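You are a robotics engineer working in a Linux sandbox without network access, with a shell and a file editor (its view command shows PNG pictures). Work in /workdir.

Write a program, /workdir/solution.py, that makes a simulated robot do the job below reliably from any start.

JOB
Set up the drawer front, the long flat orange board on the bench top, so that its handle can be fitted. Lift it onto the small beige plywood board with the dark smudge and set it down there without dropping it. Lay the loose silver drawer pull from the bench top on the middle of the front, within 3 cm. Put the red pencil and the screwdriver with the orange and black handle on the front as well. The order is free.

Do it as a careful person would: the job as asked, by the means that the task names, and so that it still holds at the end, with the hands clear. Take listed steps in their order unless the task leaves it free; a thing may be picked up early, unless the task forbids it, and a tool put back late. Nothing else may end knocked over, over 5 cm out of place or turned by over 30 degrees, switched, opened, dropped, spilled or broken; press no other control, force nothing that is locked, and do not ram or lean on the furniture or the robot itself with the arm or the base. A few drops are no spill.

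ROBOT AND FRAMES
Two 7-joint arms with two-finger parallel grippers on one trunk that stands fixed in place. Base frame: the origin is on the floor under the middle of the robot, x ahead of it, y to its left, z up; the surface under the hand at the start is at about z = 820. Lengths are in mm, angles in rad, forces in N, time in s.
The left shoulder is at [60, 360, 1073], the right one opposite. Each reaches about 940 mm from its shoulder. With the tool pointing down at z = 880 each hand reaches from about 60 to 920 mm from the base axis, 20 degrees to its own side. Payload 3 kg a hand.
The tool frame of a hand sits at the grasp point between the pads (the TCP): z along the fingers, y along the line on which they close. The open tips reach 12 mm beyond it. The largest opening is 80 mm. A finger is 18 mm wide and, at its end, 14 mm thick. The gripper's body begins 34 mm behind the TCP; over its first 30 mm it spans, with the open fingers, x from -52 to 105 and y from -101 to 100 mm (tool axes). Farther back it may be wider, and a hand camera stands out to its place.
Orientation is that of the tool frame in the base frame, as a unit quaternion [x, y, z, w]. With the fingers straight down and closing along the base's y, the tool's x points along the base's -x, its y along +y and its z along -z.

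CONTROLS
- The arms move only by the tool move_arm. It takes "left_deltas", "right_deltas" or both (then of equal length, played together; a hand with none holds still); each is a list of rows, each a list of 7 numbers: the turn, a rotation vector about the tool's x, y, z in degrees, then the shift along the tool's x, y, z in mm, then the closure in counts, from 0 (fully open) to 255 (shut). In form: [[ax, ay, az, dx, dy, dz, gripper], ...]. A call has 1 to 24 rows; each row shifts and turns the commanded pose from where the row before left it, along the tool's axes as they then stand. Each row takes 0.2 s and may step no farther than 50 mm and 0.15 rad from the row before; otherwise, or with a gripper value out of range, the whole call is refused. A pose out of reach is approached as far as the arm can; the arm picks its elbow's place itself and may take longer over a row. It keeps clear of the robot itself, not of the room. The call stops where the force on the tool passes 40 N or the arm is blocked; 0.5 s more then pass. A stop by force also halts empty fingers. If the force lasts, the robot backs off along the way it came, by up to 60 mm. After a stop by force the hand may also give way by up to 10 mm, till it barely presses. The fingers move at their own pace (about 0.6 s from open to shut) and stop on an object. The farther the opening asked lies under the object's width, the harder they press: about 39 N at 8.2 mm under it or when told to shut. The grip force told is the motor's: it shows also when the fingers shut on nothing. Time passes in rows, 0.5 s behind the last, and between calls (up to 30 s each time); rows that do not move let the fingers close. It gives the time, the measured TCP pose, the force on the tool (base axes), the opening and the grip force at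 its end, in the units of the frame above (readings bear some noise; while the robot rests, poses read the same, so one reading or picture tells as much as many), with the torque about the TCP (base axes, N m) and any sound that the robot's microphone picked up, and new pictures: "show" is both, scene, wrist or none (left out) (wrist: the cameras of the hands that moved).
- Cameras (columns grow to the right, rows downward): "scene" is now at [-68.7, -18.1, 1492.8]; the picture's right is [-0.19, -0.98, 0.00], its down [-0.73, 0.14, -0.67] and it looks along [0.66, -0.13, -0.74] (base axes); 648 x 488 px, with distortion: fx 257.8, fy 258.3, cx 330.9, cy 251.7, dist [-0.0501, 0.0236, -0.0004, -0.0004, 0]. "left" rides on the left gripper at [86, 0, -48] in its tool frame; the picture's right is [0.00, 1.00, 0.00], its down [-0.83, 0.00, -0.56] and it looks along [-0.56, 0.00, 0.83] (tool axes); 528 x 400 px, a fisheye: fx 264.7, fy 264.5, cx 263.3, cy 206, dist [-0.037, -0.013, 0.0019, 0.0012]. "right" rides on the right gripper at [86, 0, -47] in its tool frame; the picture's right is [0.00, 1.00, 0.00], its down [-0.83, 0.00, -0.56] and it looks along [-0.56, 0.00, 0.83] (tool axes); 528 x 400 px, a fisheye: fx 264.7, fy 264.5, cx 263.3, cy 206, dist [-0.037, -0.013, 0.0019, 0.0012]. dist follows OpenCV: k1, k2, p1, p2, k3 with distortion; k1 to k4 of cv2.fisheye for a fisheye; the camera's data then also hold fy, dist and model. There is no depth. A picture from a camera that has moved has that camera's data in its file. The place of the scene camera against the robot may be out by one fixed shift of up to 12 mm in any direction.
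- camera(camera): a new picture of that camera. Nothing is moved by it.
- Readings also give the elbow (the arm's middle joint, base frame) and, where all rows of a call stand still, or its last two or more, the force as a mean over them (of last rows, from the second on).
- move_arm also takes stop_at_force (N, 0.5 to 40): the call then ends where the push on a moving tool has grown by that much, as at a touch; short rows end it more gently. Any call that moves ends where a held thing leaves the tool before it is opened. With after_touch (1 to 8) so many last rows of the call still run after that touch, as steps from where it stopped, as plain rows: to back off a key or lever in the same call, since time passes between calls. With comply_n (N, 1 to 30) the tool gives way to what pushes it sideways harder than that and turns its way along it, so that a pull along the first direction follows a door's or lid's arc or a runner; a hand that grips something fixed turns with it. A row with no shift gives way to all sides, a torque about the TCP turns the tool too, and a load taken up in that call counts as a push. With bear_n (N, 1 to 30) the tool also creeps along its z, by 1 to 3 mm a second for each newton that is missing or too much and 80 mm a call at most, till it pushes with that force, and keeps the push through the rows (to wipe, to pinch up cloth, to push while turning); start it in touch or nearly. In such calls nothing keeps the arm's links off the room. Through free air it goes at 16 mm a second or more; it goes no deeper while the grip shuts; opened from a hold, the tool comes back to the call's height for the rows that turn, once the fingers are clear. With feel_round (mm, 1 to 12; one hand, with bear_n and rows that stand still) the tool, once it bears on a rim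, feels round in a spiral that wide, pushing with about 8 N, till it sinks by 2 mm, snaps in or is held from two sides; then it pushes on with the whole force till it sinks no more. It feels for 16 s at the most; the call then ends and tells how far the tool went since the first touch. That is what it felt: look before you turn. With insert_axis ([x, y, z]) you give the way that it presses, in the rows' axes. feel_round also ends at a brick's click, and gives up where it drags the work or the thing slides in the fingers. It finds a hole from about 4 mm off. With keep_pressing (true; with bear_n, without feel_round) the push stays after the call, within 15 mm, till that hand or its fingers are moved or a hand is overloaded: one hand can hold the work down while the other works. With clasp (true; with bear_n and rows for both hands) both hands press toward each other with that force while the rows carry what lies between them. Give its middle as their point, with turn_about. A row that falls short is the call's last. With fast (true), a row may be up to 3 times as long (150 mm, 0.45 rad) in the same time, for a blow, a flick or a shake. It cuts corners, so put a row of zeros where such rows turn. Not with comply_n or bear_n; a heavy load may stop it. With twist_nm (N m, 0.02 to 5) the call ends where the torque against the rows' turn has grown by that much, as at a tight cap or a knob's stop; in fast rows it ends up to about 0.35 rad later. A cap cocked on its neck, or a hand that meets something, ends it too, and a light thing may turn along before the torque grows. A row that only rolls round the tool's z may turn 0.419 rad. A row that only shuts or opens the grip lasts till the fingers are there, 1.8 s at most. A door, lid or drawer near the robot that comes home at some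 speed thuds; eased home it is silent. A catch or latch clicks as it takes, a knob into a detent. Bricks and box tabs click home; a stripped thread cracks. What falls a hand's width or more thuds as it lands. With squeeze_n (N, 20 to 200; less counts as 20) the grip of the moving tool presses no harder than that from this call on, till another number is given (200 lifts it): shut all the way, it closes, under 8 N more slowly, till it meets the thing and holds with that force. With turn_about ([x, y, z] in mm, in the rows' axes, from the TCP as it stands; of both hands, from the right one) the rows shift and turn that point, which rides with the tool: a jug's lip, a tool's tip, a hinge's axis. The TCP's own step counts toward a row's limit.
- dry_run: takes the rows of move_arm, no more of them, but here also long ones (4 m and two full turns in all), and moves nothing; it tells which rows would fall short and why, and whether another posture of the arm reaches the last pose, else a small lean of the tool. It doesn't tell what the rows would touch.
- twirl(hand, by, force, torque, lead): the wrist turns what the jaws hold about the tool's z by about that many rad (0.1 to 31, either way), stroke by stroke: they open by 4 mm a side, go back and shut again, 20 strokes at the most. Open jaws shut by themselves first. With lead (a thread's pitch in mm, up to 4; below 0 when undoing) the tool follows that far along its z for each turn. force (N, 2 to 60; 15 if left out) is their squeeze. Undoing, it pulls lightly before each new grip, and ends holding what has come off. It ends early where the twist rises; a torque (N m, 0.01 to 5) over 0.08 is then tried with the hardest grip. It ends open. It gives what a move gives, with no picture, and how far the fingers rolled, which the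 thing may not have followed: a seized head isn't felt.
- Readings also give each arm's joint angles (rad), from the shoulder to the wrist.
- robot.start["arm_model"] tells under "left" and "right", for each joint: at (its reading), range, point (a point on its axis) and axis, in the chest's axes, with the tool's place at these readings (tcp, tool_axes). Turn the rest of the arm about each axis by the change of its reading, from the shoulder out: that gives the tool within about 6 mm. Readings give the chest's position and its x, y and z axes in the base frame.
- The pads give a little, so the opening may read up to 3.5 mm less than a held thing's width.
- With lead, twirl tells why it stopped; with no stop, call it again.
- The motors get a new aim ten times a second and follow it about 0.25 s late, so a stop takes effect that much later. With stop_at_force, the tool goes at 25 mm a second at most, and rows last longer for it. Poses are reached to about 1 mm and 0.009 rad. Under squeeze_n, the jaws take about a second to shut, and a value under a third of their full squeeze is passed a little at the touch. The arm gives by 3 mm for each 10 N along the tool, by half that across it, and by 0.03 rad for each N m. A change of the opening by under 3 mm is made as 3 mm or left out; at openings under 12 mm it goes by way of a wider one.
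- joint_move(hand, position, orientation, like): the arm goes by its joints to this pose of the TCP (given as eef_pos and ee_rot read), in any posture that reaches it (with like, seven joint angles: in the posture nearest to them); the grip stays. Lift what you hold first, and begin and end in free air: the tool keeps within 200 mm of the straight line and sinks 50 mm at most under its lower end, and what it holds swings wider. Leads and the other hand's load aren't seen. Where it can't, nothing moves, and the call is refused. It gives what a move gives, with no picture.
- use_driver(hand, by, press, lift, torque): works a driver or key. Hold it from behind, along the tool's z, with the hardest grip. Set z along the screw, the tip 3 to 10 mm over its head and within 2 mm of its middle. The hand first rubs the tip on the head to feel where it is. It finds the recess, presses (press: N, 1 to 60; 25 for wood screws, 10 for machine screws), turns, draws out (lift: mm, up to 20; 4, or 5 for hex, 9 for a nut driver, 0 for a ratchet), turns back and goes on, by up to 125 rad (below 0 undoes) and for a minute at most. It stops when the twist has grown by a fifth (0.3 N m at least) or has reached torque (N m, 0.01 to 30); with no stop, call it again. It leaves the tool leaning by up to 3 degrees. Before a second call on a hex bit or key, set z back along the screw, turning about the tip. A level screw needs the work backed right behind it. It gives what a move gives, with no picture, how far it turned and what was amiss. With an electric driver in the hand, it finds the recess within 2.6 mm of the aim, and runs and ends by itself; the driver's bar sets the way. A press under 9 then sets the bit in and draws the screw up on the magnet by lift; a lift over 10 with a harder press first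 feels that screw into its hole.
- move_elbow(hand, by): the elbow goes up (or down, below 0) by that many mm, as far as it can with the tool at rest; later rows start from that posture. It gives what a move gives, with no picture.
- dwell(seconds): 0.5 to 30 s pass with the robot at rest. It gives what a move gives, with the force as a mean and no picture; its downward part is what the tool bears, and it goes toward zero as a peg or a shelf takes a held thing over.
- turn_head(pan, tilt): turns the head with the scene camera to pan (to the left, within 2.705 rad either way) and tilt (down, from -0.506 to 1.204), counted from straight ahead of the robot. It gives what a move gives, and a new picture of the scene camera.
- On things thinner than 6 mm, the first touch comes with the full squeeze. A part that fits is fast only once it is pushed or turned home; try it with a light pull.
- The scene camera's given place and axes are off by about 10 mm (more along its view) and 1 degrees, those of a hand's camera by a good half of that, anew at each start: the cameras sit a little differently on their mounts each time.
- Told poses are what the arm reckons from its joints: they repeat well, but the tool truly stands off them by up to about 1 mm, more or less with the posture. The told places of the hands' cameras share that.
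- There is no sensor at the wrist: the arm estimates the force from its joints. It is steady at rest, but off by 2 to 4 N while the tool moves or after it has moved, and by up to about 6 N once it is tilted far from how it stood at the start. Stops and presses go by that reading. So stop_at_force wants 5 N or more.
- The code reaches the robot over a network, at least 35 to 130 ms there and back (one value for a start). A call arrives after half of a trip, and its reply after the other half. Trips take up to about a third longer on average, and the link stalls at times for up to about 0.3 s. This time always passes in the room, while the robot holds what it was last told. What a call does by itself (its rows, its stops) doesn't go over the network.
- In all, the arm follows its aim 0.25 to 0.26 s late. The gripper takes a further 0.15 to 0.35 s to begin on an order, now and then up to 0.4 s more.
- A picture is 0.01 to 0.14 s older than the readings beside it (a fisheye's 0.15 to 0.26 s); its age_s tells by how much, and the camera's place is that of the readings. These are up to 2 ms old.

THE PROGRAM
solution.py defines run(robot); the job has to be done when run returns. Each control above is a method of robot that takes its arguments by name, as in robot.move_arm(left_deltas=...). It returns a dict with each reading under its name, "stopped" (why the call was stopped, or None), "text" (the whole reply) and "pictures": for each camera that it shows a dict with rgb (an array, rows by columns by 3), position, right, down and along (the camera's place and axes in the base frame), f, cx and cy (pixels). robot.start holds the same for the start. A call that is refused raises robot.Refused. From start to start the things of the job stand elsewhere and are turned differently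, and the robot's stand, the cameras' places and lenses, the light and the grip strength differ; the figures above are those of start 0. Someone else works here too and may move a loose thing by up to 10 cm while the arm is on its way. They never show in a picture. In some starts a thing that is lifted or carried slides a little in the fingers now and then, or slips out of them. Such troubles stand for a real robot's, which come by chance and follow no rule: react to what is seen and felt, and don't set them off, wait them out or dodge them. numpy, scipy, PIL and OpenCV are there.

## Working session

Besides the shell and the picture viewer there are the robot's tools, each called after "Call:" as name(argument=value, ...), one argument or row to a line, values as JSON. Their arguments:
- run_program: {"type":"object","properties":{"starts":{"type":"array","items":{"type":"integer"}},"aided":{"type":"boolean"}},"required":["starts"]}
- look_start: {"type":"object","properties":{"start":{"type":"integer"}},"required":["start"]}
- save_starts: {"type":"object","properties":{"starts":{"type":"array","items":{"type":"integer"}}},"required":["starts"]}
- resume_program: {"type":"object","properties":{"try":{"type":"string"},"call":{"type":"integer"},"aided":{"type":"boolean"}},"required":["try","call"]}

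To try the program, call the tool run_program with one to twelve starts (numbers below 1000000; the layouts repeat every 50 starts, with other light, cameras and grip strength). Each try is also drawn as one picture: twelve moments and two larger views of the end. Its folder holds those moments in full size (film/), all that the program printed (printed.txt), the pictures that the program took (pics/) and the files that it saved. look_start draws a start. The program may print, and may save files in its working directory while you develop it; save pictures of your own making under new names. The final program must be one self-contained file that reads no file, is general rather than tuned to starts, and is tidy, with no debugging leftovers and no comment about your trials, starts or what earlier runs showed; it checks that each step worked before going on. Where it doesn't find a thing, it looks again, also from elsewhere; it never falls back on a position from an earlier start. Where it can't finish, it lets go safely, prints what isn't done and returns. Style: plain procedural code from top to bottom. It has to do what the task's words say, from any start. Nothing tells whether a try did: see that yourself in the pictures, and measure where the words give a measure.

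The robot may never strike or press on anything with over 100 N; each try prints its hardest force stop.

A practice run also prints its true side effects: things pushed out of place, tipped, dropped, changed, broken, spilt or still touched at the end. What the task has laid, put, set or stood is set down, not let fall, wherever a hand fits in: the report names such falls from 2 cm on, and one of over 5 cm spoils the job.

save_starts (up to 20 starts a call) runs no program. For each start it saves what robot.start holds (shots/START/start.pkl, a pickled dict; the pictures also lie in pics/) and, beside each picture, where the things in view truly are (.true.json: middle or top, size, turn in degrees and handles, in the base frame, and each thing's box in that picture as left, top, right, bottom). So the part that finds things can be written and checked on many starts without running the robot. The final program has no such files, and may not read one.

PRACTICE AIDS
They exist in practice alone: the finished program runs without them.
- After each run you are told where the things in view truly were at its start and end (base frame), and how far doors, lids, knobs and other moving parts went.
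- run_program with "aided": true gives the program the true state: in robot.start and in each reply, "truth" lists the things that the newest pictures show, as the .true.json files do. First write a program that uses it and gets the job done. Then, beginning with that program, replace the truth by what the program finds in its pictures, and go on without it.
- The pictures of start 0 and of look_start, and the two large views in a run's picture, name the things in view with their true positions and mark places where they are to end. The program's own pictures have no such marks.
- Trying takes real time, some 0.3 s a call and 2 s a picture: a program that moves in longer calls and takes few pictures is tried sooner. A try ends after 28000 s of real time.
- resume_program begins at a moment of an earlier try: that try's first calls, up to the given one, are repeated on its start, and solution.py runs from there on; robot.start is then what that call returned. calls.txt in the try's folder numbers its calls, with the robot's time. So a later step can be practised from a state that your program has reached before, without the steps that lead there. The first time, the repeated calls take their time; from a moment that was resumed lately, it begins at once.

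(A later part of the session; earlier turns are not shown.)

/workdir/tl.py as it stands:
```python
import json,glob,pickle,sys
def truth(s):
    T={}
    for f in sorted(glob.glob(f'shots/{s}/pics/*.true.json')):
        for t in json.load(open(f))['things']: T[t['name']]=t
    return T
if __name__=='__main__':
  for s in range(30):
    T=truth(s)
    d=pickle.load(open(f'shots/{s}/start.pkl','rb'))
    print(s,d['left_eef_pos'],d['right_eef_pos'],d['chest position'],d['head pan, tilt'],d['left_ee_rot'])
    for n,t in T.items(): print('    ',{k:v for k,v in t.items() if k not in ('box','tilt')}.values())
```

```bash
cd /workdir; sed -i "s/for n,t in T.items(): print.*/for n,t in T.items(): print('    ',{k:v for k,v in t.items() if k not in ('box','tilt')}.values())/" tl.py; python3 tl.py | sed 's/dict_values//'
```

```text
0 [501.9, 240.2, 1127.2] [593.7, -166.9, 1055.3] [0.1, -0.0, 1073.0] [-0.188, 0.838] [0.001, 1.0, 0.0, 0.0]
     (['taped drawer front', [520.0, -330.0, 831.0], [612.0, 178.0, 23.0], -90.0, [820.0, 843.0]])
     (['plywood board', [556.0, 193.0, 829.0], [240.0, 140.0, 18.0], -60.0, [820.0, 838.0]])
     (['drawer pull', [747.0, -58.0, 825.0], [109.0, 27.0, 10.0], -90.0, [820.0, 830.0]])
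     (['pencil', [765.0, 155.0, 824.0], [172.0, 8.0, 8.0], -74.0, [820.0, 828.0]])
     (['cross screwdriver', [870.0, 331.0, 835.0], [204.0, 34.0, 31.0], 27.0, [820.0, 851.0], [[820.0, 305.0, 835.0]]])
1 [545.7, 376.3, 1042.8] [663.4, -80.4, 1119.2] [-0.1, -0.0, 1072.9] [-0.173, 0.792] [0.0, 1.0, 0.0, 0.0]
     (['taped drawer front', [520.0, -280.0, 831.0], [612.0, 178.0, 23.0], -90.0, [820.0, 843.0]])
     (['plywood board', [534.0, 190.0, 829.0], [240.0, 140.0, 18.0], -110.0, [820.0, 838.0]])
     (['drawer pull', [699.0, -36.0, 825.0], [109.0, 27.0, 10.0], -90.0, [820.0, 830.0]])
     (['pencil', [755.0, 303.0, 824.0], [172.0, 8.0, 8.0], 179.0, [820.0, 828.0]])
     (['cross screwdriver', [823.0, 451.0, 835.0], [204.0, 34.0, 31.0], -170.0, [820.0, 851.0], [[879.0, 460.0, 835.0]]])
2 [496.2, 350.5, 1097.6] [570.7, -173.3, 1042.6] [-0.1, -0.1, 1073.1] [-0.108, 1.021] [0.0, 1.0, 0.0, 0.0]
     (['taped drawer front', [473.0, -362.0, 831.0], [612.0, 178.0, 23.0], -94.0, [820.0, 843.0]])
     (['plywood board', [487.0, 135.0, 829.0], [240.0, 140.0, 18.0], -90.0, [820.0, 838.0]])
     (['drawer pull', [599.0, 56.0, 825.0], [109.0, 27.0, 10.0], -90.0, [820.0, 830.0]])
     (['pencil', [710.0, 194.0, 824.0], [172.0, 8.0, 8.0], -8.0, [820.0, 828.0]])
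     (['cross screwdriver', [782.0, 328.0, 835.0], [204.0, 34.0, 31.0], -134.0, [820.0, 851.0], [[821.0, 368.0, 835.0]]])
     (['first runner screw', [695.0, -440.0, 847.0], 'slides', [0.0, 0.0, -1.0], 0.0, [0.0, 12.0]])
3 [471.2, 278.4, 1078.6] [556.0, -213.5, 1093.4] [-0.0, -0.0, 1072.8] [-0.15, 0.679] [0.001, 1.0, 0.0, 0.0]
     (['taped drawer front', [470.0, -330.0, 831.0], [612.0, 178.0, 23.0], -90.0, [820.0, 843.0]])
     (['plywood board', [492.0, 136.0, 829.0], [240.0, 140.0, 18.0], 80.0, [820.0, 838.0]])
     (['drawer pull', [654.0, -112.0, 825.0], [109.0, 27.0, 10.0], -90.0, [820.0, 830.0]])
     (['pencil', [679.0, 211.0, 824.0], [172.0, 8.0, 8.0], -164.0, [820.0, 828.0]])
     (['cross screwdriver', [737.0, 345.0, 835.0], [204.0, 34.0, 31.0], -52.0, [820.0, 851.0], [[702.0, 389.0, 835.0]]])
4 [533.3, 336.2, 1066.0] [508.5, -127.6, 1039.4] [0.1, -0.2, 1073.0] [-0.166, 0.86] [0.0, 1.0, 0.0, 0.001]
     (['taped drawer front', [517.0, -312.0, 831.0], [612.0, 178.0, 23.0], 92.0, [820.0, 843.0]])
     (['plywood board', [505.0, 258.0, 829.0], [240.0, 140.0, 18.0], 57.0, [820.0, 838.0]])
     (['drawer pull', [690.0, -78.0, 825.0], [109.0, 27.0, 10.0], -90.0, [820.0, 830.0]])
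     (['pencil', [723.0, 309.0, 824.0], [172.0, 8.0, 8.0], -28.0, [820.0, 828.0]])
     (['cross screwdriver', [753.0, 436.0, 835.0], [204.0, 34.0, 31.0], -165.0, [820.0, 851.0], [[808.0, 451.0, 835.0]]])
5 [586.7, 289.3, 1039.9] [536.0, -178.5, 1082.1] [0.0, -0.2, 1072.8] [-0.127, 0.906] [0.001, 1.0, 0.0, -0.001]
     (['taped drawer front', [520.0, -330.0, 831.0], [612.0, 178.0, 23.0], -90.0, [820.0, 843.0]])
     (['plywood board', [591.0, 170.0, 829.0], [240.0, 140.0, 18.0], 3.0, [820.0, 838.0]])
     (['drawer pull', [795.0, 21.0, 825.0], [109.0, 27.0, 10.0], -90.0, [820.0, 830.0]])
     (['pencil', [750.0, 200.0, 824.0], [172.0, 8.0, 8.0], -90.0, [820.0, 828.0]])
     (['cross screwdriver', [787.0, 383.0, 835.0], [204.0, 34.0, 31.0], 20.0, [820.0, 851.0], [[734.0, 364.0, 835.0]]])
6 [570.1, 402.6, 1079.4] [490.2, -166.1, 1074.6] [-0.1, -0.0, 1073.0] [-0.089, 0.63] [0.0, 1.0, 0.0, 0.0]
     (['taped drawer front', [554.0, -352.0, 831.0], [612.0, 178.0, 23.0], -96.0, [820.0, 843.0]])
     (['plywood board', [530.0, 150.0, 829.0], [240.0, 140.0, 18.0], -90.0, [820.0, 838.0]])
     (['drawer pull', [751.0, -92.0, 825.0], [109.0, 27.0, 10.0], -90.0, [820.0, 830.0]])
     (['pencil', [751.0, 283.0, 824.0], [172.0, 8.0, 8.0], -29.0, [820.0, 828.0]])
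     (['cross screwdriver', [765.0, 408.0, 835.0], [204.0, 34.0, 31.0], 157.0, [820.0, 851.0], [[817.0, 386.0, 835.0]]])
7 [560.0, 302.6, 1074.0] [616.2, -206.9, 1044.6] [-0.1, 0.0, 1073.2] [-0.058, 0.911] [0.0, 1.0, 0.0, -0.001]
     (['taped drawer front', [420.0, -280.0, 831.0], [612.0, 178.0, 23.0], -90.0, [820.0, 843.0]])
     (['plywood board', [498.0, 246.0, 829.0], [240.0, 140.0, 18.0], 116.0, [820.0, 838.0]])
     (['drawer pull', [653.0, -70.0, 825.0], [109.0, 27.0, 10.0], -90.0, [820.0, 830.0]])
     (['pencil', [661.0, 129.0, 824.0], [172.0, 8.0, 8.0], -89.0, [820.0, 828.0]])
     (['cross screwdriver', [729.0, 331.0, 835.0], [204.0, 34.0, 31.0], 45.0, [820.0, 851.0], [[689.0, 291.0, 835.0]]])
     (['first runner screw', [695.0, -440.0, 847.0], 'slides', [0.0, 0.0, -1.0], 0.0, [0.0, 12.0]])
     (['drill chuck', [1008.0, -172.0, 1021.0], 'turns', [-1.0, 0.09, 0.0], [1010.0, -172.0, 1021.0], 0.0, [0.0, 360.0]])
     (['side panel', [695.0, -550.0, 835.0], [400.0, 140.0, 30.0], -90.0, [820.0, 849.0]])
     (['second runner screw', [695.0, -570.0, 847.0], 'slides', [0.0, 0.0, -1.0], 0.0, [0.0, 12.0]])
8 [485.6, 293.8, 1070.2] [591.2, -159.6, 1067.1] [-0.0, 0.1, 1072.8] [-0.204, 1.016] [0.001, 1.0, 0.0, 0.0]
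     (['taped drawer front', [561.0, -316.0, 831.0], [612.0, 178.0, 23.0], 93.0, [820.0, 843.0]])
     (['plywood board', [558.0, 162.0, 829.0], [240.0, 140.0, 18.0], 86.0, [820.0, 838.0]])
     (['drawer pull', [694.0, -210.0, 825.0], [109.0, 27.0, 10.0], -90.0, [820.0, 830.0]])
     (['pencil', [743.0, 327.0, 824.0], [172.0, 8.0, 8.0], 73.0, [820.0, 828.0]])
     (['cross screwdriver', [850.0, 397.0, 835.0], [204.0, 34.0, 31.0], -109.0, [820.0, 851.0], [[868.0, 450.0, 835.0]]])
9 [575.1, 215.7, 1066.6] [569.8, -166.2, 1058.1] [0.1, -0.1, 1072.9] [-0.12, 0.74] [0.0, 1.0, 0.0, 0.0]
     (['taped drawer front', [520.0, -330.0, 831.0], [612.0, 178.0, 23.0], -90.0, [820.0, 843.0]])
     (['plywood board', [560.0, 182.0, 829.0], [240.0, 140.0, 18.0], 170.0, [820.0, 838.0]])
     (['drawer pull', [748.0, -198.0, 825.0], [109.0, 27.0, 10.0], -90.0, [820.0, 830.0]])
     (['pencil', [747.0, 167.0, 824.0], [172.0, 8.0, 8.0], 87.0, [820.0, 828.0]])
     (['cross screwdriver', [868.0, 394.0, 835.0], [204.0, 34.0, 31.0], 45.0, [820.0, 851.0], [[829.0, 353.0, 835.0]]])
     (['first runner screw', [795.0, -490.0, 847.0], 'slides', [0.0, 0.0, -1.0], 0.0, [0.0, 12.0]])
10 [574.8, 325.8, 1050.0] [650.9, -217.4, 1069.7] [0.0, 0.1, 1073.0] [-0.325, 1.035] [0.0, 1.0, 0.0, 0.0]
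     (['taped drawer front', [522.0, -344.0, 831.0], [612.0, 178.0, 23.0], -89.0, [820.0, 843.0]])
     (['plywood board', [502.0, 113.0, 829.0], [240.0, 140.0, 18.0], 22.0, [820.0, 838.0]])
     (['drawer pull', [710.0, -110.0, 825.0], [109.0, 27.0, 10.0], -90.0, [820.0, 830.0]])
     (['pencil', [720.0, 157.0, 824.0], [172.0, 8.0, 8.0], 45.0, [820.0, 828.0]])
     (['cross screwdriver', [810.0, 337.0, 835.0], [204.0, 34.0, 31.0], -120.0, [820.0, 851.0], [[838.0, 386.0, 835.0]]])
11 [568.2, 299.5, 1052.3] [591.3, -199.5, 1064.0] [-0.1, -0.0, 1072.9] [-0.251, 0.859] [0.0, 1.0, 0.0, 0.0]
     (['taped drawer front', [470.0, -330.0, 831.0], [612.0, 178.0, 23.0], -90.0, [820.0, 843.0]])
     (['plywood board', [545.0, 127.0, 829.0], [240.0, 140.0, 18.0], 128.0, [820.0, 838.0]])
     (['drawer pull', [732.0, -87.0, 825.0], [109.0, 27.0, 10.0], -90.0, [820.0, 830.0]])
     (['pencil', [700.0, 200.0, 824.0], [172.0, 8.0, 8.0], -90.0, [820.0, 828.0]])
     (['cross screwdriver', [762.0, 352.0, 835.0], [204.0, 34.0, 31.0], 99.0, [820.0, 851.0], [[771.0, 296.0, 835.0]]])
12 [482.1, 285.0, 1098.2] [592.5, -197.9, 1090.6] [-0.2, 0.0, 1073.0] [-0.215, 0.897] [0.0, 1.0, 0.0, 0.0]
     (['taped drawer front', [523.0, -415.0, 831.0], [612.0, 178.0, 23.0], 94.0, [820.0, 843.0]])
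     (['plywood board', [530.0, 108.0, 829.0], [240.0, 140.0, 18.0], -110.0, [820.0, 838.0]])
     (['drawer pull', [689.0, -56.0, 825.0], [109.0, 27.0, 10.0], -90.0, [820.0, 830.0]])
     (['pencil', [725.0, 236.0, 824.0], [172.0, 8.0, 8.0], -67.0, [820.0, 828.0]])
     (['cross screwdriver', [810.0, 407.0, 835.0], [204.0, 34.0, 31.0], 20.0, [820.0, 851.0], [[757.0, 387.0, 835.0]]])
13 [580.5, 321.1, 1055.2] [621.8, -199.5, 1050.8] [-0.2, -0.1, 1073.0] [-0.131, 0.927] [0.0, 1.0, 0.0, 0.0]
     (['taped drawer front', [520.0, -330.0, 831.0], [612.0, 178.0, 23.0], -90.0, [820.0, 843.0]])
     (['plywood board', [561.0, 255.0, 829.0], [240.0, 140.0, 18.0], -146.0, [820.0, 838.0]])
     (['drawer pull', [714.0, -84.0, 825.0], [109.0, 27.0, 10.0], -90.0, [820.0, 830.0]])
     (['pencil', [750.0, 200.0, 824.0], [172.0, 8.0, 8.0], -90.0, [820.0, 828.0]])
     (['cross screwdriver', [850.0, 272.0, 835.0], [204.0, 34.0, 31.0], 73.0, [820.0, 851.0], [[834.0, 218.0, 835.0]]])
     (['first runner screw', [795.0, -490.0, 847.0], 'slides', [0.0, 0.0, -1.0], 0.0, [0.0, 12.0]])
14 [422.5, 303.1, 1036.9] [558.5, -149.9, 1053.6] [-0.1, -0.0, 1073.0] [-0.166, 0.97] [0.0, 1.0, 0.0, 0.0]
     (['taped drawer front', [420.0, -280.0, 831.0], [612.0, 178.0, 23.0], -90.0, [820.0, 843.0]])
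     (['plywood board', [437.0, 208.0, 829.0], [240.0, 140.0, 18.0], -71.0, [820.0, 838.0]])
     (['drawer pull', [597.0, -95.0, 825.0], [109.0, 27.0, 10.0], -90.0, [820.0, 830.0]])
     (['pencil', [646.0, 227.0, 824.0], [172.0, 8.0, 8.0], -5.0, [820.0, 828.0]])
     (['cross screwdriver', [750.0, 446.0, 835.0], [204.0, 34.0, 31.0], 4.0, [820.0, 851.0], [[694.0, 442.0, 835.0]]])
15 [576.5, 327.4, 1043.7] [554.1, -223.0, 1112.5] [0.1, 0.1, 1073.0] [-0.197, 0.897] [0.0, 1.0, 0.0, 0.0]
     (['taped drawer front', [517.0, -356.0, 831.0], [612.0, 178.0, 23.0], 88.0, [820.0, 843.0]])
     (['plywood board', [510.0, 105.0, 829.0], [240.0, 140.0, 18.0], -122.0, [820.0, 838.0]])
     (['drawer pull', [771.0, -155.0, 825.0], [109.0, 27.0, 10.0], -90.0, [820.0, 830.0]])
     (['pencil', [719.0, 150.0, 824.0], [172.0, 8.0, 8.0], 134.0, [820.0, 828.0]])
     (['cross screwdriver', [818.0, 344.0, 835.0], [204.0, 34.0, 31.0], -36.0, [820.0, 851.0], [[773.0, 377.0, 835.0]]])
16 [471.9, 263.2, 1046.3] [582.4, -214.9, 1042.9] [0.0, 0.2, 1073.0] [-0.218, 0.74] [0.0, 1.0, 0.0, 0.0]
     (['taped drawer front', [420.0, -330.0, 831.0], [612.0, 178.0, 23.0], -90.0, [820.0, 843.0]])
     (['plywood board', [482.0, 111.0, 829.0], [240.0, 140.0, 18.0], -12.0, [820.0, 838.0]])
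     (['drawer pull', [676.0, -237.0, 825.0], [109.0, 27.0, 10.0], -90.0, [820.0, 830.0]])
     (['pencil', [645.0, 176.0, 824.0], [172.0, 8.0, 8.0], -80.0, [820.0, 828.0]])
     (['cross screwdriver', [733.0, 340.0, 835.0], [204.0, 34.0, 31.0], -100.0, [820.0, 851.0], [[743.0, 395.0, 835.0]]])
     (['first runner screw', [695.0, -490.0, 847.0], 'slides', [0.0, 0.0, -1.0], 0.0, [0.0, 12.0]])
     (['drill chuck', [1008.0, -222.0, 1021.0], 'turns', [-1.0, 0.09, 0.0], [1010.0, -222.0, 1021.0], 0.0, [0.0, 360.0]])
17 [626.9, 296.9, 1089.8] [575.3, -221.8, 1132.1] [-0.1, -0.0, 1072.9] [-0.148, 0.92] [0.0, 1.0, 0.0, 0.0]
     (['taped drawer front', [470.0, -330.0, 831.0], [612.0, 178.0, 23.0], -90.0, [820.0, 843.0]])
     (['plywood board', [532.0, 124.0, 829.0], [240.0, 140.0, 18.0], -89.0, [820.0, 838.0]])
     (['drawer pull', [658.0, -187.0, 825.0], [109.0, 27.0, 10.0], -90.0, [820.0, 830.0]])
     (['pencil', [700.0, 113.0, 824.0], [172.0, 8.0, 8.0], 23.0, [820.0, 828.0]])
     (['cross screwdriver', [762.0, 337.0, 835.0], [204.0, 34.0, 31.0], 69.0, [820.0, 851.0], [[742.0, 284.0, 835.0]]])
18 [465.8, 413.1, 1127.0] [540.9, -26.4, 1058.3] [-0.0, 0.1, 1073.0] [-0.14, 0.848] [0.001, 1.0, 0.0, -0.001]
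     (['taped drawer front', [450.0, -331.0, 831.0], [612.0, 178.0, 23.0], 82.0, [820.0, 843.0]])
     (['plywood board', [424.0, 233.0, 829.0], [240.0, 140.0, 18.0], 78.0, [820.0, 838.0]])
     (['drawer pull', [659.0, 117.0, 825.0], [109.0, 27.0, 10.0], -90.0, [820.0, 830.0]])
     (['pencil', [632.0, 280.0, 824.0], [172.0, 8.0, 8.0], 164.0, [820.0, 828.0]])
     (['cross screwdriver', [653.0, 480.0, 835.0], [204.0, 34.0, 31.0], -160.0, [820.0, 851.0], [[706.0, 499.0, 835.0]]])
19 [625.4, 304.2, 1097.9] [658.5, -220.7, 1029.5] [0.0, -0.1, 1073.0] [-0.279, 1.005] [-0.001, 1.0, 0.0, -0.001]
     (['taped drawer front', [497.0, -329.0, 831.0], [612.0, 178.0, 23.0], 89.0, [820.0, 843.0]])
     (['plywood board', [482.0, 163.0, 829.0], [240.0, 140.0, 18.0], 113.0, [820.0, 838.0]])
     (['drawer pull', [695.0, -90.0, 825.0], [109.0, 27.0, 10.0], -90.0, [820.0, 830.0]])
     (['pencil', [694.0, 168.0, 824.0], [172.0, 8.0, 8.0], 35.0, [820.0, 828.0]])
     (['cross screwdriver', [729.0, 268.0, 835.0], [204.0, 34.0, 31.0], 178.0, [820.0, 851.0], [[786.0, 266.0, 835.0]]])
     (['first runner screw', [745.0, -490.0, 847.0], 'slides', [0.0, 0.0, -1.0], 0.0, [0.0, 12.0]])
     (['drill chuck', [1058.0, -222.0, 1021.0], 'turns', [-1.0, 0.09, 0.0], [1060.0, -222.0, 1021.0], 0.0, [0.0, 360.0]])
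     (['side panel', [745.0, -600.0, 835.0], [400.0, 140.0, 30.0], -90.0, [820.0, 849.0]])
     (['second runner screw', [745.0, -620.0, 847.0], 'slides', [0.0, 0.0, -1.0], 0.0, [0.0, 12.0]])
20 [447.1, 251.7, 1110.9] [634.3, -277.9, 1049.7] [0.0, -0.2, 1073.0] [-0.276, 0.675] [0.0, 1.0, 0.0, 0.0]
     (['taped drawer front', [466.0, -333.0, 831.0], [612.0, 178.0, 23.0], 90.0, [820.0, 843.0]])
     (['plywood board', [469.0, 192.0, 829.0], [240.0, 140.0, 18.0], -100.0, [820.0, 838.0]])
     (['drawer pull', [726.0, -191.0, 825.0], [109.0, 27.0, 10.0], -90.0, [820.0, 830.0]])
     (['pencil', [695.0, 126.0, 824.0], [172.0, 8.0, 8.0], 159.0, [820.0, 828.0]])
     (['cross screwdriver', [747.0, 284.0, 835.0], [204.0, 34.0, 31.0], 87.0, [820.0, 851.0], [[745.0, 228.0, 835.0]]])
     (['side panel', [745.0, -550.0, 835.0], [400.0, 140.0, 30.0], -90.0, [820.0, 849.0]])
     (['second runner screw', [745.0, -570.0, 847.0], 'slides', [0.0, 0.0, -1.0], 0.0, [0.0, 12.0]])
     (['third runner screw', [745.0, -645.0, 847.0], 'slides', [0.0, 0.0, -1.0], 0.0, [0.0, 12.0]])
     (['drill chuck', [1058.0, -172.0, 1021.0], 'turns', [-1.0, 0.09, 0.0], [1060.0, -172.0, 1021.0], 0.0, [0.0, 360.0]])
     (['cleat', [910.0, -540.0, 834.0], [320.0, 80.0, 29.0], -90.0, [820.0, 849.0]])
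21 [562.0, 292.9, 1048.5] [491.9, -216.5, 1122.4] [0.1, 0.0, 1072.9] [-0.258, 0.763] [0.0, 1.0, 0.0, 0.0]
     (['taped drawer front', [520.0, -330.0, 831.0], [612.0, 178.0, 23.0], -90.0, [820.0, 843.0]])
     (['plywood board', [543.0, 161.0, 829.0], [240.0, 140.0, 18.0], 5.0, [820.0, 838.0]])
     (['drawer pull', [742.0, -115.0, 825.0], [109.0, 27.0, 10.0], -90.0, [820.0, 830.0]])
     (['pencil', [735.0, 195.0, 824.0], [172.0, 8.0, 8.0], -95.0, [820.0, 828.0]])
     (['cross screwdriver', [846.0, 369.0, 835.0], [204.0, 34.0, 31.0], 127.0, [820.0, 851.0], [[880.0, 324.0, 835.0]]])
22 [483.8, 361.7, 1036.1] [584.2, -100.2, 1119.3] [-0.0, 0.1, 1073.1] [-0.19, 0.983] [0.0, 1.0, 0.0, 0.0]
     (['taped drawer front', [514.0, -377.0, 831.0], [612.0, 178.0, 23.0], -83.0, [820.0, 843.0]])
     (['plywood board', [496.0, 207.0, 829.0], [240.0, 140.0, 18.0], -96.0, [820.0, 838.0]])
     (['drawer pull', [672.0, 30.0, 825.0], [109.0, 27.0, 10.0], -90.0, [820.0, 830.0]])
     (['pencil', [644.0, 244.0, 824.0], [172.0, 8.0, 8.0], -112.0, [820.0, 828.0]])
     (['cross screwdriver', [767.0, 415.0, 835.0], [204.0, 34.0, 31.0], 15.0, [820.0, 851.0], [[713.0, 400.0, 835.0]]])
23 [448.9, 303.2, 1092.4] [674.7, -171.0, 1100.6] [-0.0, 0.0, 1073.1] [-0.161, 0.74] [0.0, 1.0, 0.001, 0.0]
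     (['taped drawer front', [520.0, -280.0, 831.0], [612.0, 178.0, 23.0], -90.0, [820.0, 843.0]])
     (['plywood board', [547.0, 284.0, 829.0], [240.0, 140.0, 18.0], -105.0, [820.0, 838.0]])
     (['drawer pull', [719.0, 143.0, 825.0], [109.0, 27.0, 10.0], -90.0, [820.0, 830.0]])
     (['pencil', [744.0, 283.0, 824.0], [172.0, 8.0, 8.0], 39.0, [820.0, 828.0]])
     (['cross screwdriver', [824.0, 443.0, 835.0], [204.0, 34.0, 31.0], 47.0, [820.0, 851.0], [[786.0, 401.0, 835.0]]])
     (['drill chuck', [1108.0, -172.0, 1021.0], 'turns', [-1.0, 0.09, 0.0], [1110.0, -172.0, 1021.0], 0.0, [0.0, 360.0]])
24 [567.2, 359.7, 1040.5] [523.3, -154.9, 1122.7] [-0.1, 0.0, 1072.9] [-0.202, 0.764] [0.0, 1.0, 0.0, -0.001]
     (['taped drawer front', [470.0, -330.0, 831.0], [612.0, 178.0, 23.0], -90.0, [820.0, 843.0]])
     (['plywood board', [524.0, 222.0, 829.0], [240.0, 140.0, 18.0], -24.0, [820.0, 838.0]])
     (['drawer pull', [653.0, -46.0, 825.0], [109.0, 27.0, 10.0], -90.0, [820.0, 830.0]])
     (['pencil', [700.0, 200.0, 824.0], [172.0, 8.0, 8.0], -90.0, [820.0, 828.0]])
     (['cross screwdriver', [774.0, 255.0, 835.0], [204.0, 34.0, 31.0], 110.0, [820.0, 851.0], [[794.0, 202.0, 835.0]]])
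25 [577.8, 372.3, 1132.0] [656.2, -98.5, 1120.5] [-0.1, 0.2, 1073.0] [-0.12, 1.028] [0.0, 1.0, 0.0, 0.0]
     (['taped drawer front', [420.0, -280.0, 831.0], [612.0, 178.0, 23.0], -90.0, [820.0, 843.0]])
     (['plywood board', [459.0, 186.0, 829.0], [240.0, 140.0, 18.0], 126.0, [820.0, 838.0]])
     (['drawer pull', [671.0, -102.0, 825.0], [109.0, 27.0, 10.0], -90.0, [820.0, 830.0]])
     (['pencil', [650.0, 250.0, 824.0], [172.0, 8.0, 8.0], -90.0, [820.0, 828.0]])
     (['cross screwdriver', [735.0, 381.0, 835.0], [204.0, 34.0, 31.0], -73.0, [820.0, 851.0], [[718.0, 435.0, 835.0]]])
     (['drill chuck', [1008.0, -172.0, 1021.0], 'turns', [-1.0, 0.09, 0.0], [1010.0, -172.0, 1021.0], 0.0, [0.0, 360.0]])
     (['first runner screw', [695.0, -440.0, 847.0], 'slides', [0.0, 0.0, -1.0], 0.0, [0.0, 12.0]])
26 [501.3, 355.3, 1036.1] [588.4, -200.3, 1095.7] [-0.2, -0.1, 1073.1] [-0.195, 0.876] [0.001, 1.0, 0.0, 0.0]
     (['taped drawer front', [470.0, -330.0, 831.0], [612.0, 178.0, 23.0], -90.0, [820.0, 843.0]])
     (['plywood board', [480.0, 150.0, 829.0], [240.0, 140.0, 18.0], -90.0, [820.0, 838.0]])
     (['drawer pull', [653.0, 32.0, 825.0], [109.0, 27.0, 10.0], -90.0, [820.0, 830.0]])
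     (['pencil', [692.0, 217.0, 824.0], [172.0, 8.0, 8.0], 137.0, [820.0, 828.0]])
     (['cross screwdriver', [790.0, 399.0, 835.0], [204.0, 34.0, 31.0], 12.0, [820.0, 851.0], [[735.0, 387.0, 835.0]]])
27 [576.1, 294.0, 1068.5] [674.4, -117.2, 1123.9] [0.1, -0.0, 1073.0] [-0.213, 0.897] [0.0, 1.0, 0.0, 0.0]
     (['taped drawer front', [470.0, -330.0, 831.0], [612.0, 178.0, 23.0], -90.0, [820.0, 843.0]])
     (['plywood board', [495.0, 227.0, 829.0], [240.0, 140.0, 18.0], -44.0, [820.0, 838.0]])
     (['drawer pull', [707.0, 3.0, 825.0], [109.0, 27.0, 10.0], -90.0, [820.0, 830.0]])
     (['pencil', [703.0, 162.0, 824.0], [172.0, 8.0, 8.0], -111.0, [820.0, 828.0]])
     (['cross screwdriver', [766.0, 404.0, 835.0], [204.0, 34.0, 31.0], 6.0, [820.0, 851.0], [[710.0, 398.0, 835.0]]])
     (['drill chuck', [1058.0, -222.0, 1021.0], 'turns', [-1.0, 0.09, 0.0], [1060.0, -222.0, 1021.0], 0.0, [0.0, 360.0]])
28 [505.4, 185.0, 1097.9] [587.8, -236.3, 1096.0] [-0.1, -0.0, 1073.1] [-0.211, 0.857] [0.0, 1.0, 0.0, 0.0]
     (['taped drawer front', [509.0, -319.0, 831.0], [612.0, 178.0, 23.0], 86.0, [820.0, 843.0]])
     (['plywood board', [525.0, 220.0, 829.0], [240.0, 140.0, 18.0], 93.0, [820.0, 838.0]])
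     (['drawer pull', [702.0, -126.0, 825.0], [109.0, 27.0, 10.0], -90.0, [820.0, 830.0]])
     (['pencil', [718.0, 88.0, 824.0], [172.0, 8.0, 8.0], 0.0, [820.0, 828.0]])
     (['cross screwdriver', [826.0, 306.0, 835.0], [204.0, 34.0, 31.0], 115.0, [820.0, 851.0], [[850.0, 255.0, 835.0]]])
29 [460.8, 356.3, 1069.6] [480.8, -63.1, 1030.1] [-0.0, -0.0, 1073.1] [-0.136, 0.991] [0.0, 1.0, 0.0, 0.0]
     (['taped drawer front', [470.0, -280.0, 831.0], [612.0, 178.0, 23.0], -90.0, [820.0, 843.0]])
     (['plywood board', [478.0, 219.0, 829.0], [240.0, 140.0, 18.0], 87.0, [820.0, 838.0]])
     (['drawer pull', [645.0, 62.0, 825.0], [109.0, 27.0, 10.0], -90.0, [820.0, 830.0]])
     (['pencil', [705.0, 306.0, 824.0], [172.0, 8.0, 8.0], -12.0, [820.0, 828.0]])
     (['cross screwdriver', [738.0, 453.0, 835.0], [204.0, 34.0, 31.0], -19.0, [820.0, 851.0], [[685.0, 471.0, 835.0]]])
```

```bash
cd /workdir; mkdir -p v; python3 -c "
import cv2,numpy as np,pickle
def g(s,c): return pickle.load(open(f'shots/{s}/start.pkl','rb'))['pictures'][c]['rgb'][:,:,::-1]
cv2.imwrite('v/a.png',cv2.resize(g(0,'scene')[90:340,120:560],None,fx=3.2,fy=3.2,interpolation=cv2.INTER_CUBIC))
cv2.imwrite('v/b.png',np.vstack([np.hstack([g(s,'right'),g(s,'left'),g(s,'scene')[30:430,60:588]]) for s in (1,2,7)]))
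cv2.imwrite('v/c.png',np.vstack([np.hstack([g(s,'right'),g(s,'left'),g(s,'scene')[30:430,60:588]]) for s in (8,18,20)]))
"
```

```text
(no output)
```

View /workdir/v/a.png

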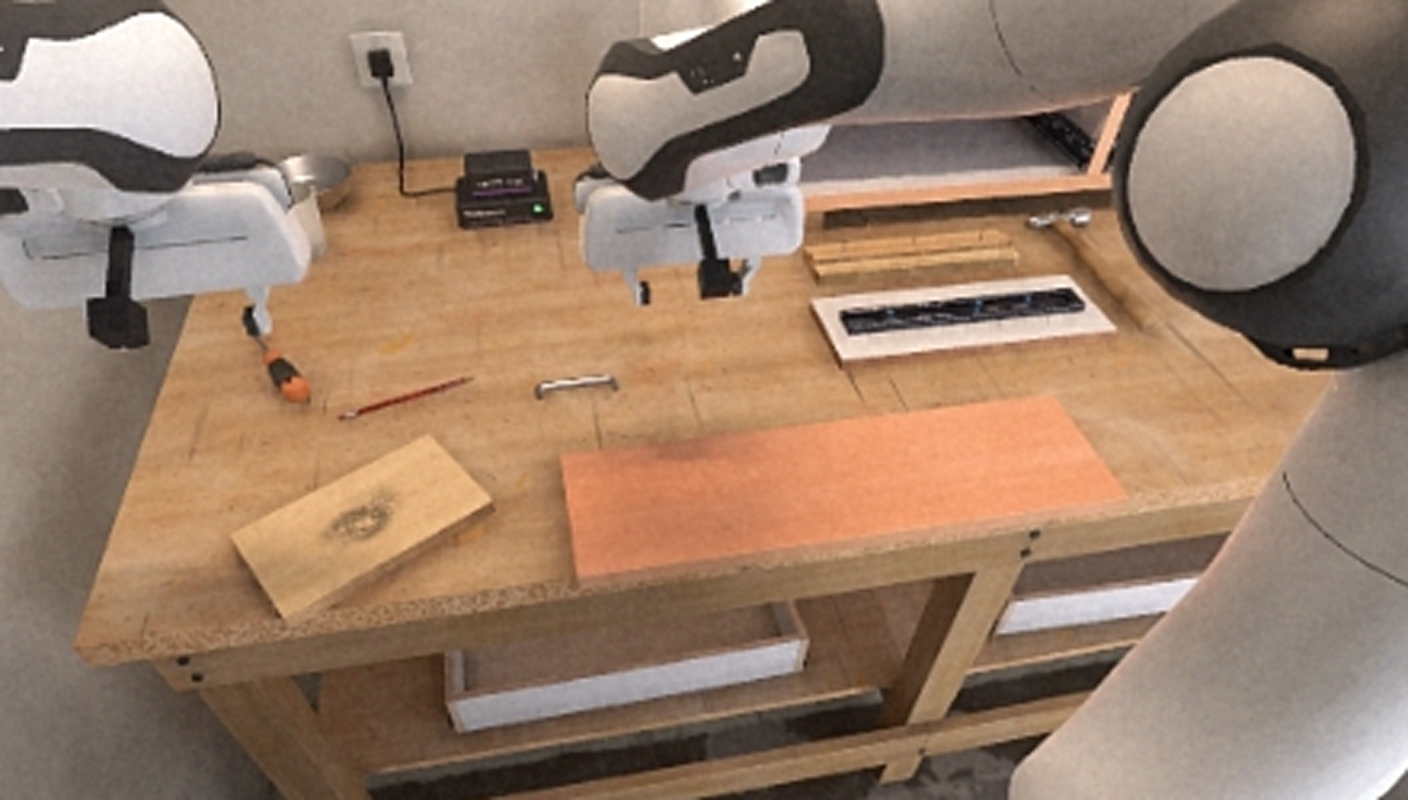

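View /workdir/v/b.png

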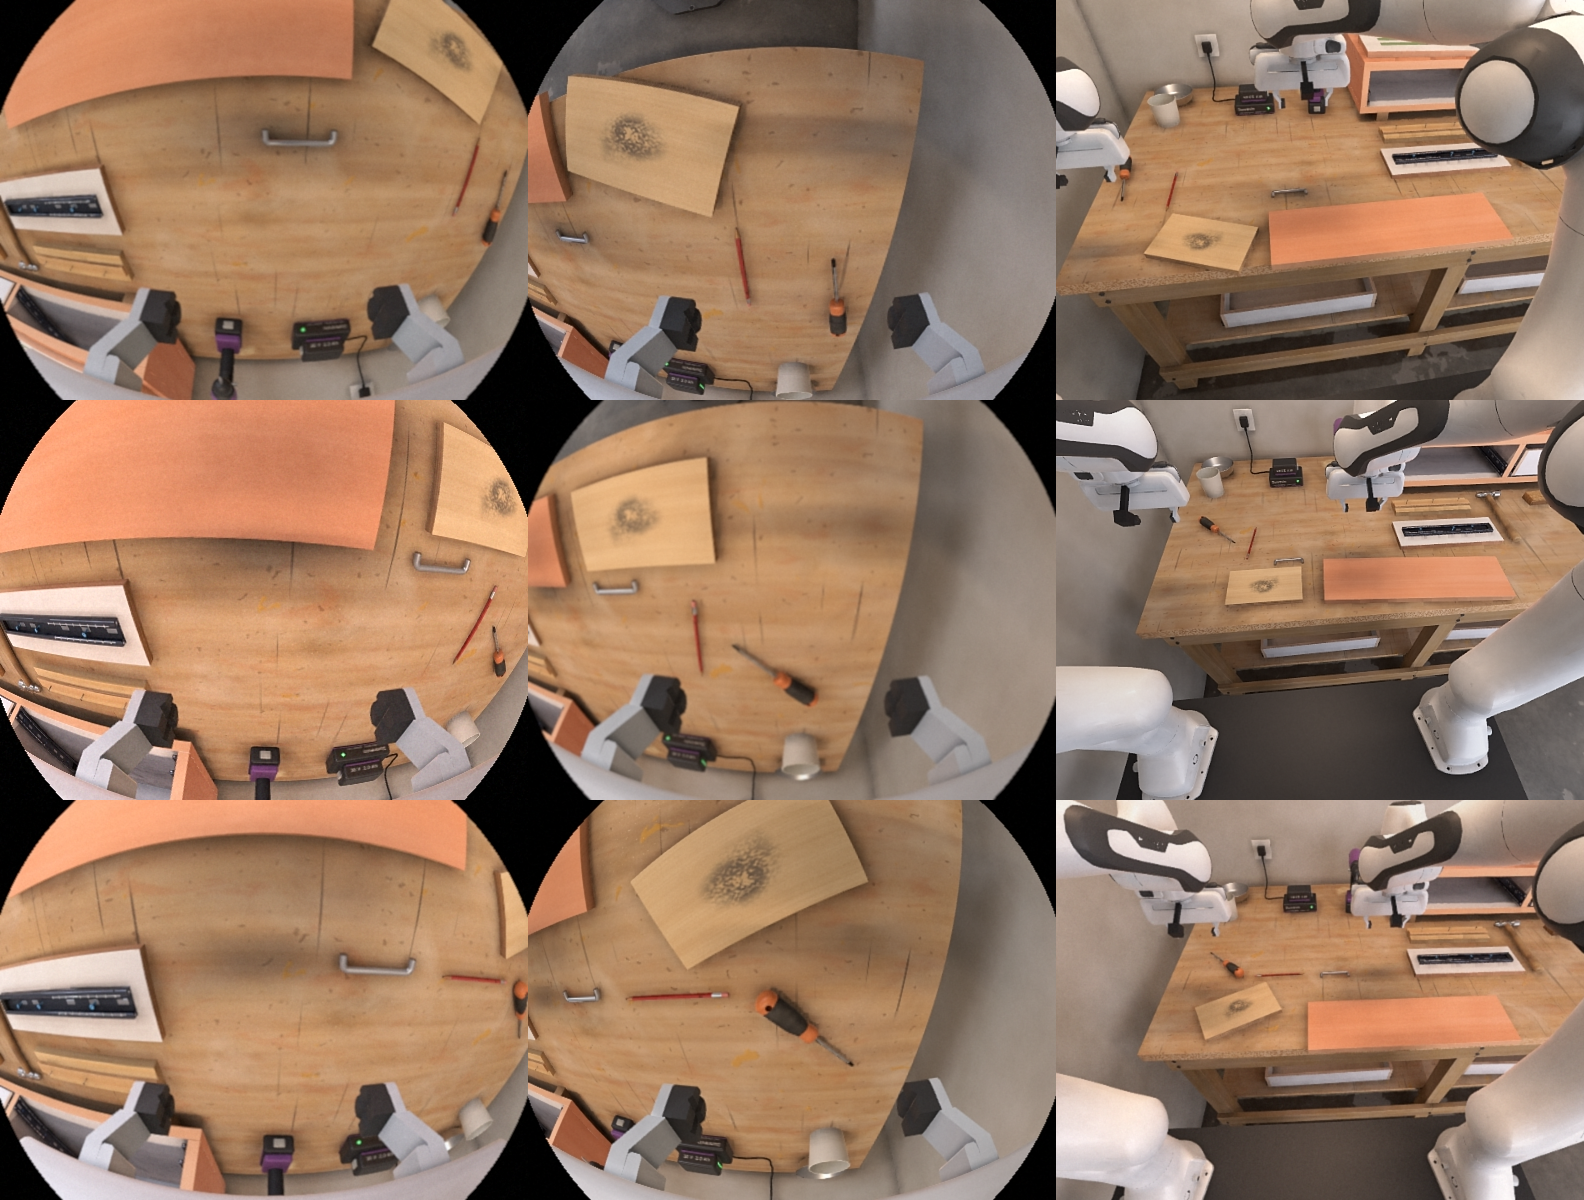

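View /workdir/v/c.png

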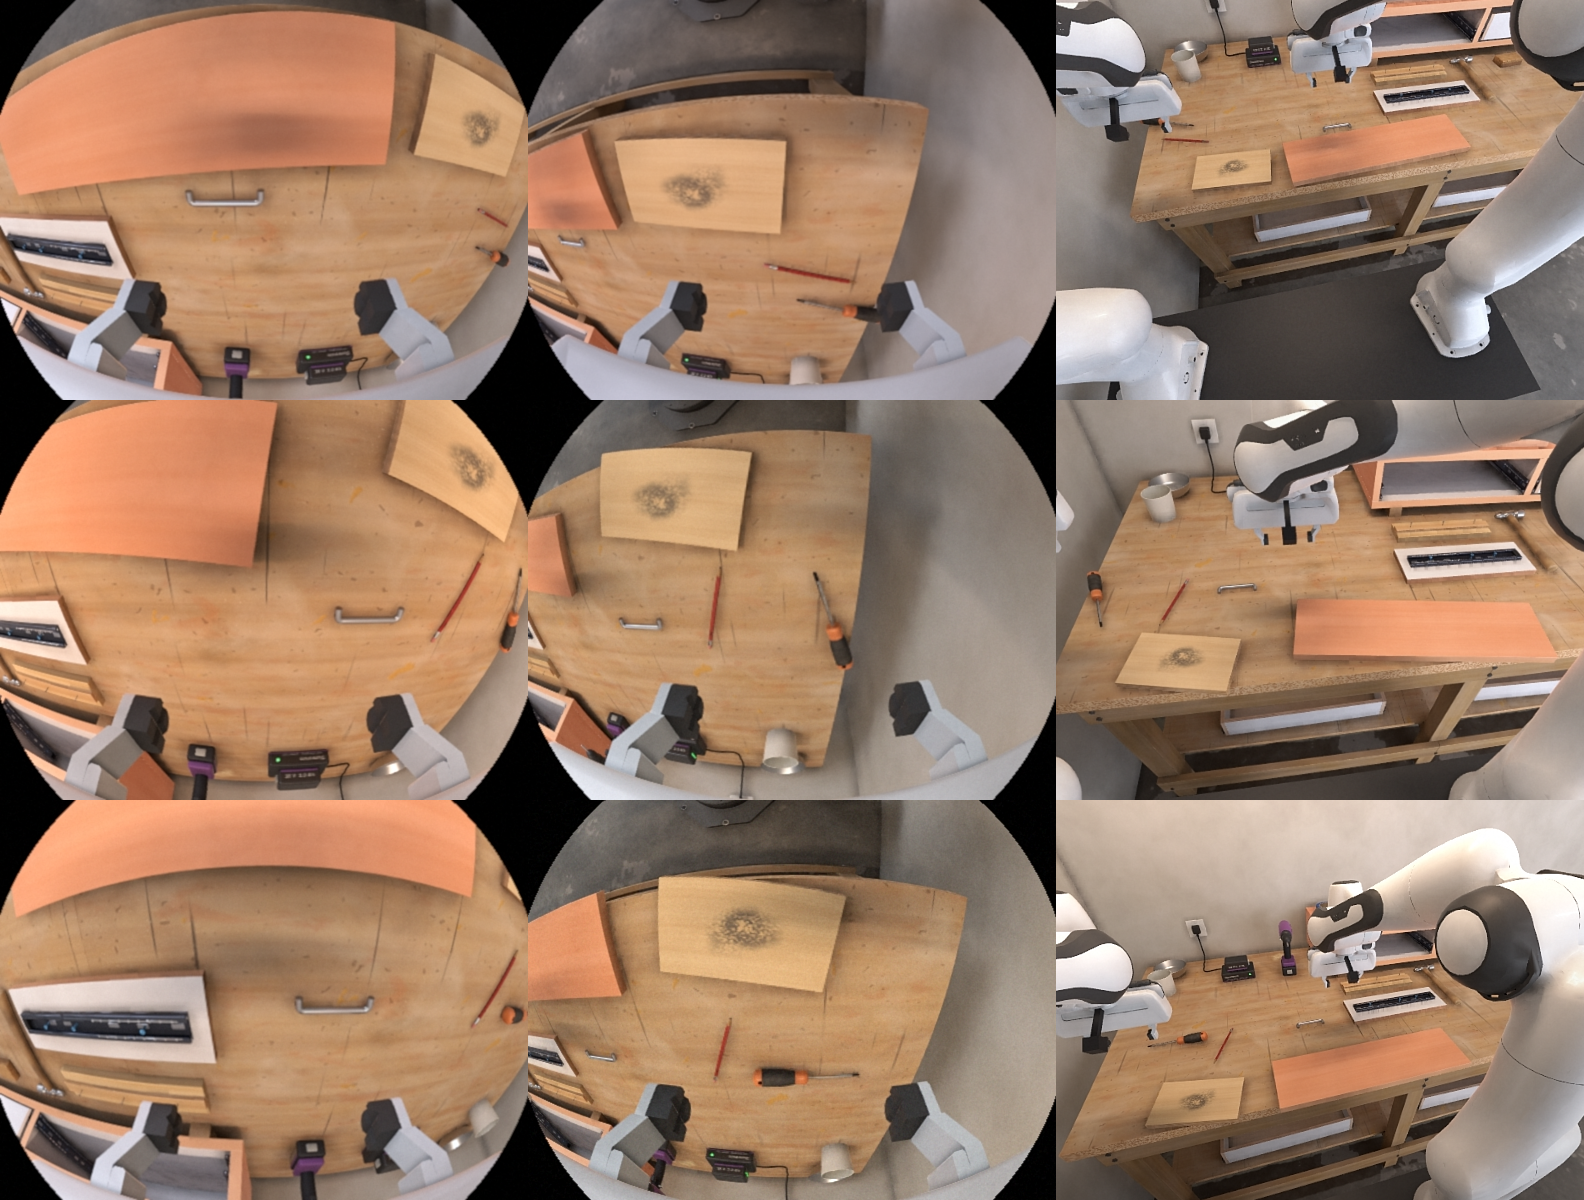

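```bash
cd /workdir; cat > geo.py <<'E'
import numpy as np, cv2, pickle, json
def load(s): return pickle.load(open(f'shots/{s}/start.pkl','rb'))
def loadpic(path):
    p=json.load(open(path[:-4]+'.json')); p={k:(np.array(v) if isinstance(v,list) else v) for k,v in p.items()}
    p['rgb']=cv2.imread(path)[:,:,::-1].copy(); return p
def project(pic,P):
    d=np.asarray(P,float)-pic['position']
    x,y,z=d@pic['right'],d@pic['down'],d@pic['along']
    k=pic['dist']
    if pic['model']=='fisheye':
        r=np.hypot(x,y)+1e-9; t=np.arctan2(r,z); t2=t*t
        s=t*(1+t2*(k[0]+t2*(k[1]+t2*(k[2]+t2*k[3]))))/r
        a,b=x*s,y*s; ok=t<1.05
    else:
        zz=np.maximum(z,1e-3);a,b=x/zz,y/zz; r2=a*a+b*b; ok=(z>0)&(r2<3); r2=np.minimum(r2,4)
        s=1+r2*(k[0]+r2*(k[1]+r2*k[4]))
        a,b=a*s+2*k[2]*a*b+k[3]*(r2+2*a*a), b*s+k[2]*(r2+2*b*b)+2*k[3]*a*b
    return a*pic['f']+pic['cx'],b*pic['fy']+pic['cy'],ok
def ray(pic,u,v):
    K=np.array([[pic['f'],0,pic['cx']],[0,pic['fy'],pic['cy']],[0,0,1]])
    p=np.array([[[u,v]]],float)
    q=(cv2.fisheye.undistortPoints(p,K,np.array(pic['dist'],float)) if pic['model']=='fisheye' else cv2.undistortPoints(p,K,np.array(pic['dist'],float)))[0,0]
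    return q[0]*pic['right']+q[1]*pic['down']+pic['along']
def hit(pic,u,v,z):
    r=ray(pic,u,v); return pic['position']+r*(z-pic['position'][2])/r[2]
def ortho(pic,z,x0=280,x1=1050,y0=-800,y1=700,res=1.0):
    X,Y=np.meshgrid(np.arange(x1,x0,-res),np.arange(y1,y0,-res),indexing='ij')
    u,v,ok=project(pic,np.stack([X,Y,np.full_like(X,z,dtype=float)],-1))
    u[~ok]=-9
    return cv2.remap(pic['rgb'],u.astype('f4'),v.astype('f4'),cv2.INTER_CUBIC)
E
python3 -c "
from geo import *
p=load(8)['pictures']['left']
print(hit(p,338,10,0),hit(p,338,70,0),hit(p,398,105,820),hit(p,360,260,820),hit(p,200,98,820))
p=load(18)['pictures']['left']
print(hit(p,317,10,0),hit(p,342,36,820))
p=load(20)['pictures']['left']
print(hit(p,353,10,0),hit(p,438,98,820))
p=load(1)['pictures']['left']
print(hit(p,328,10,0),hit(p,395,62,820))
d=load(8)['pictures']
cv2.imwrite('v/a.png',np.vstack([ortho(d[c],830,res=1.5) for c in d])[:,:,::-1])
"
```

```text
[190.89309979 601.37702041   0.        ] [470.19624456 608.89131934   0.        ] [451.45663671 460.63342391 820.        ] [714.62500253 459.23900993 820.        ] [452.75051804 222.062919   820.        ]
[171.25281793 639.95925786   0.        ] [350.93073007 515.5495855  820.        ]
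[128.4982912  635.66706342   0.        ] [395.80241544 511.96337784 820.        ]
[259.59231851 635.31002963   0.        ] [455.75216138 518.65319444 820.        ]
```

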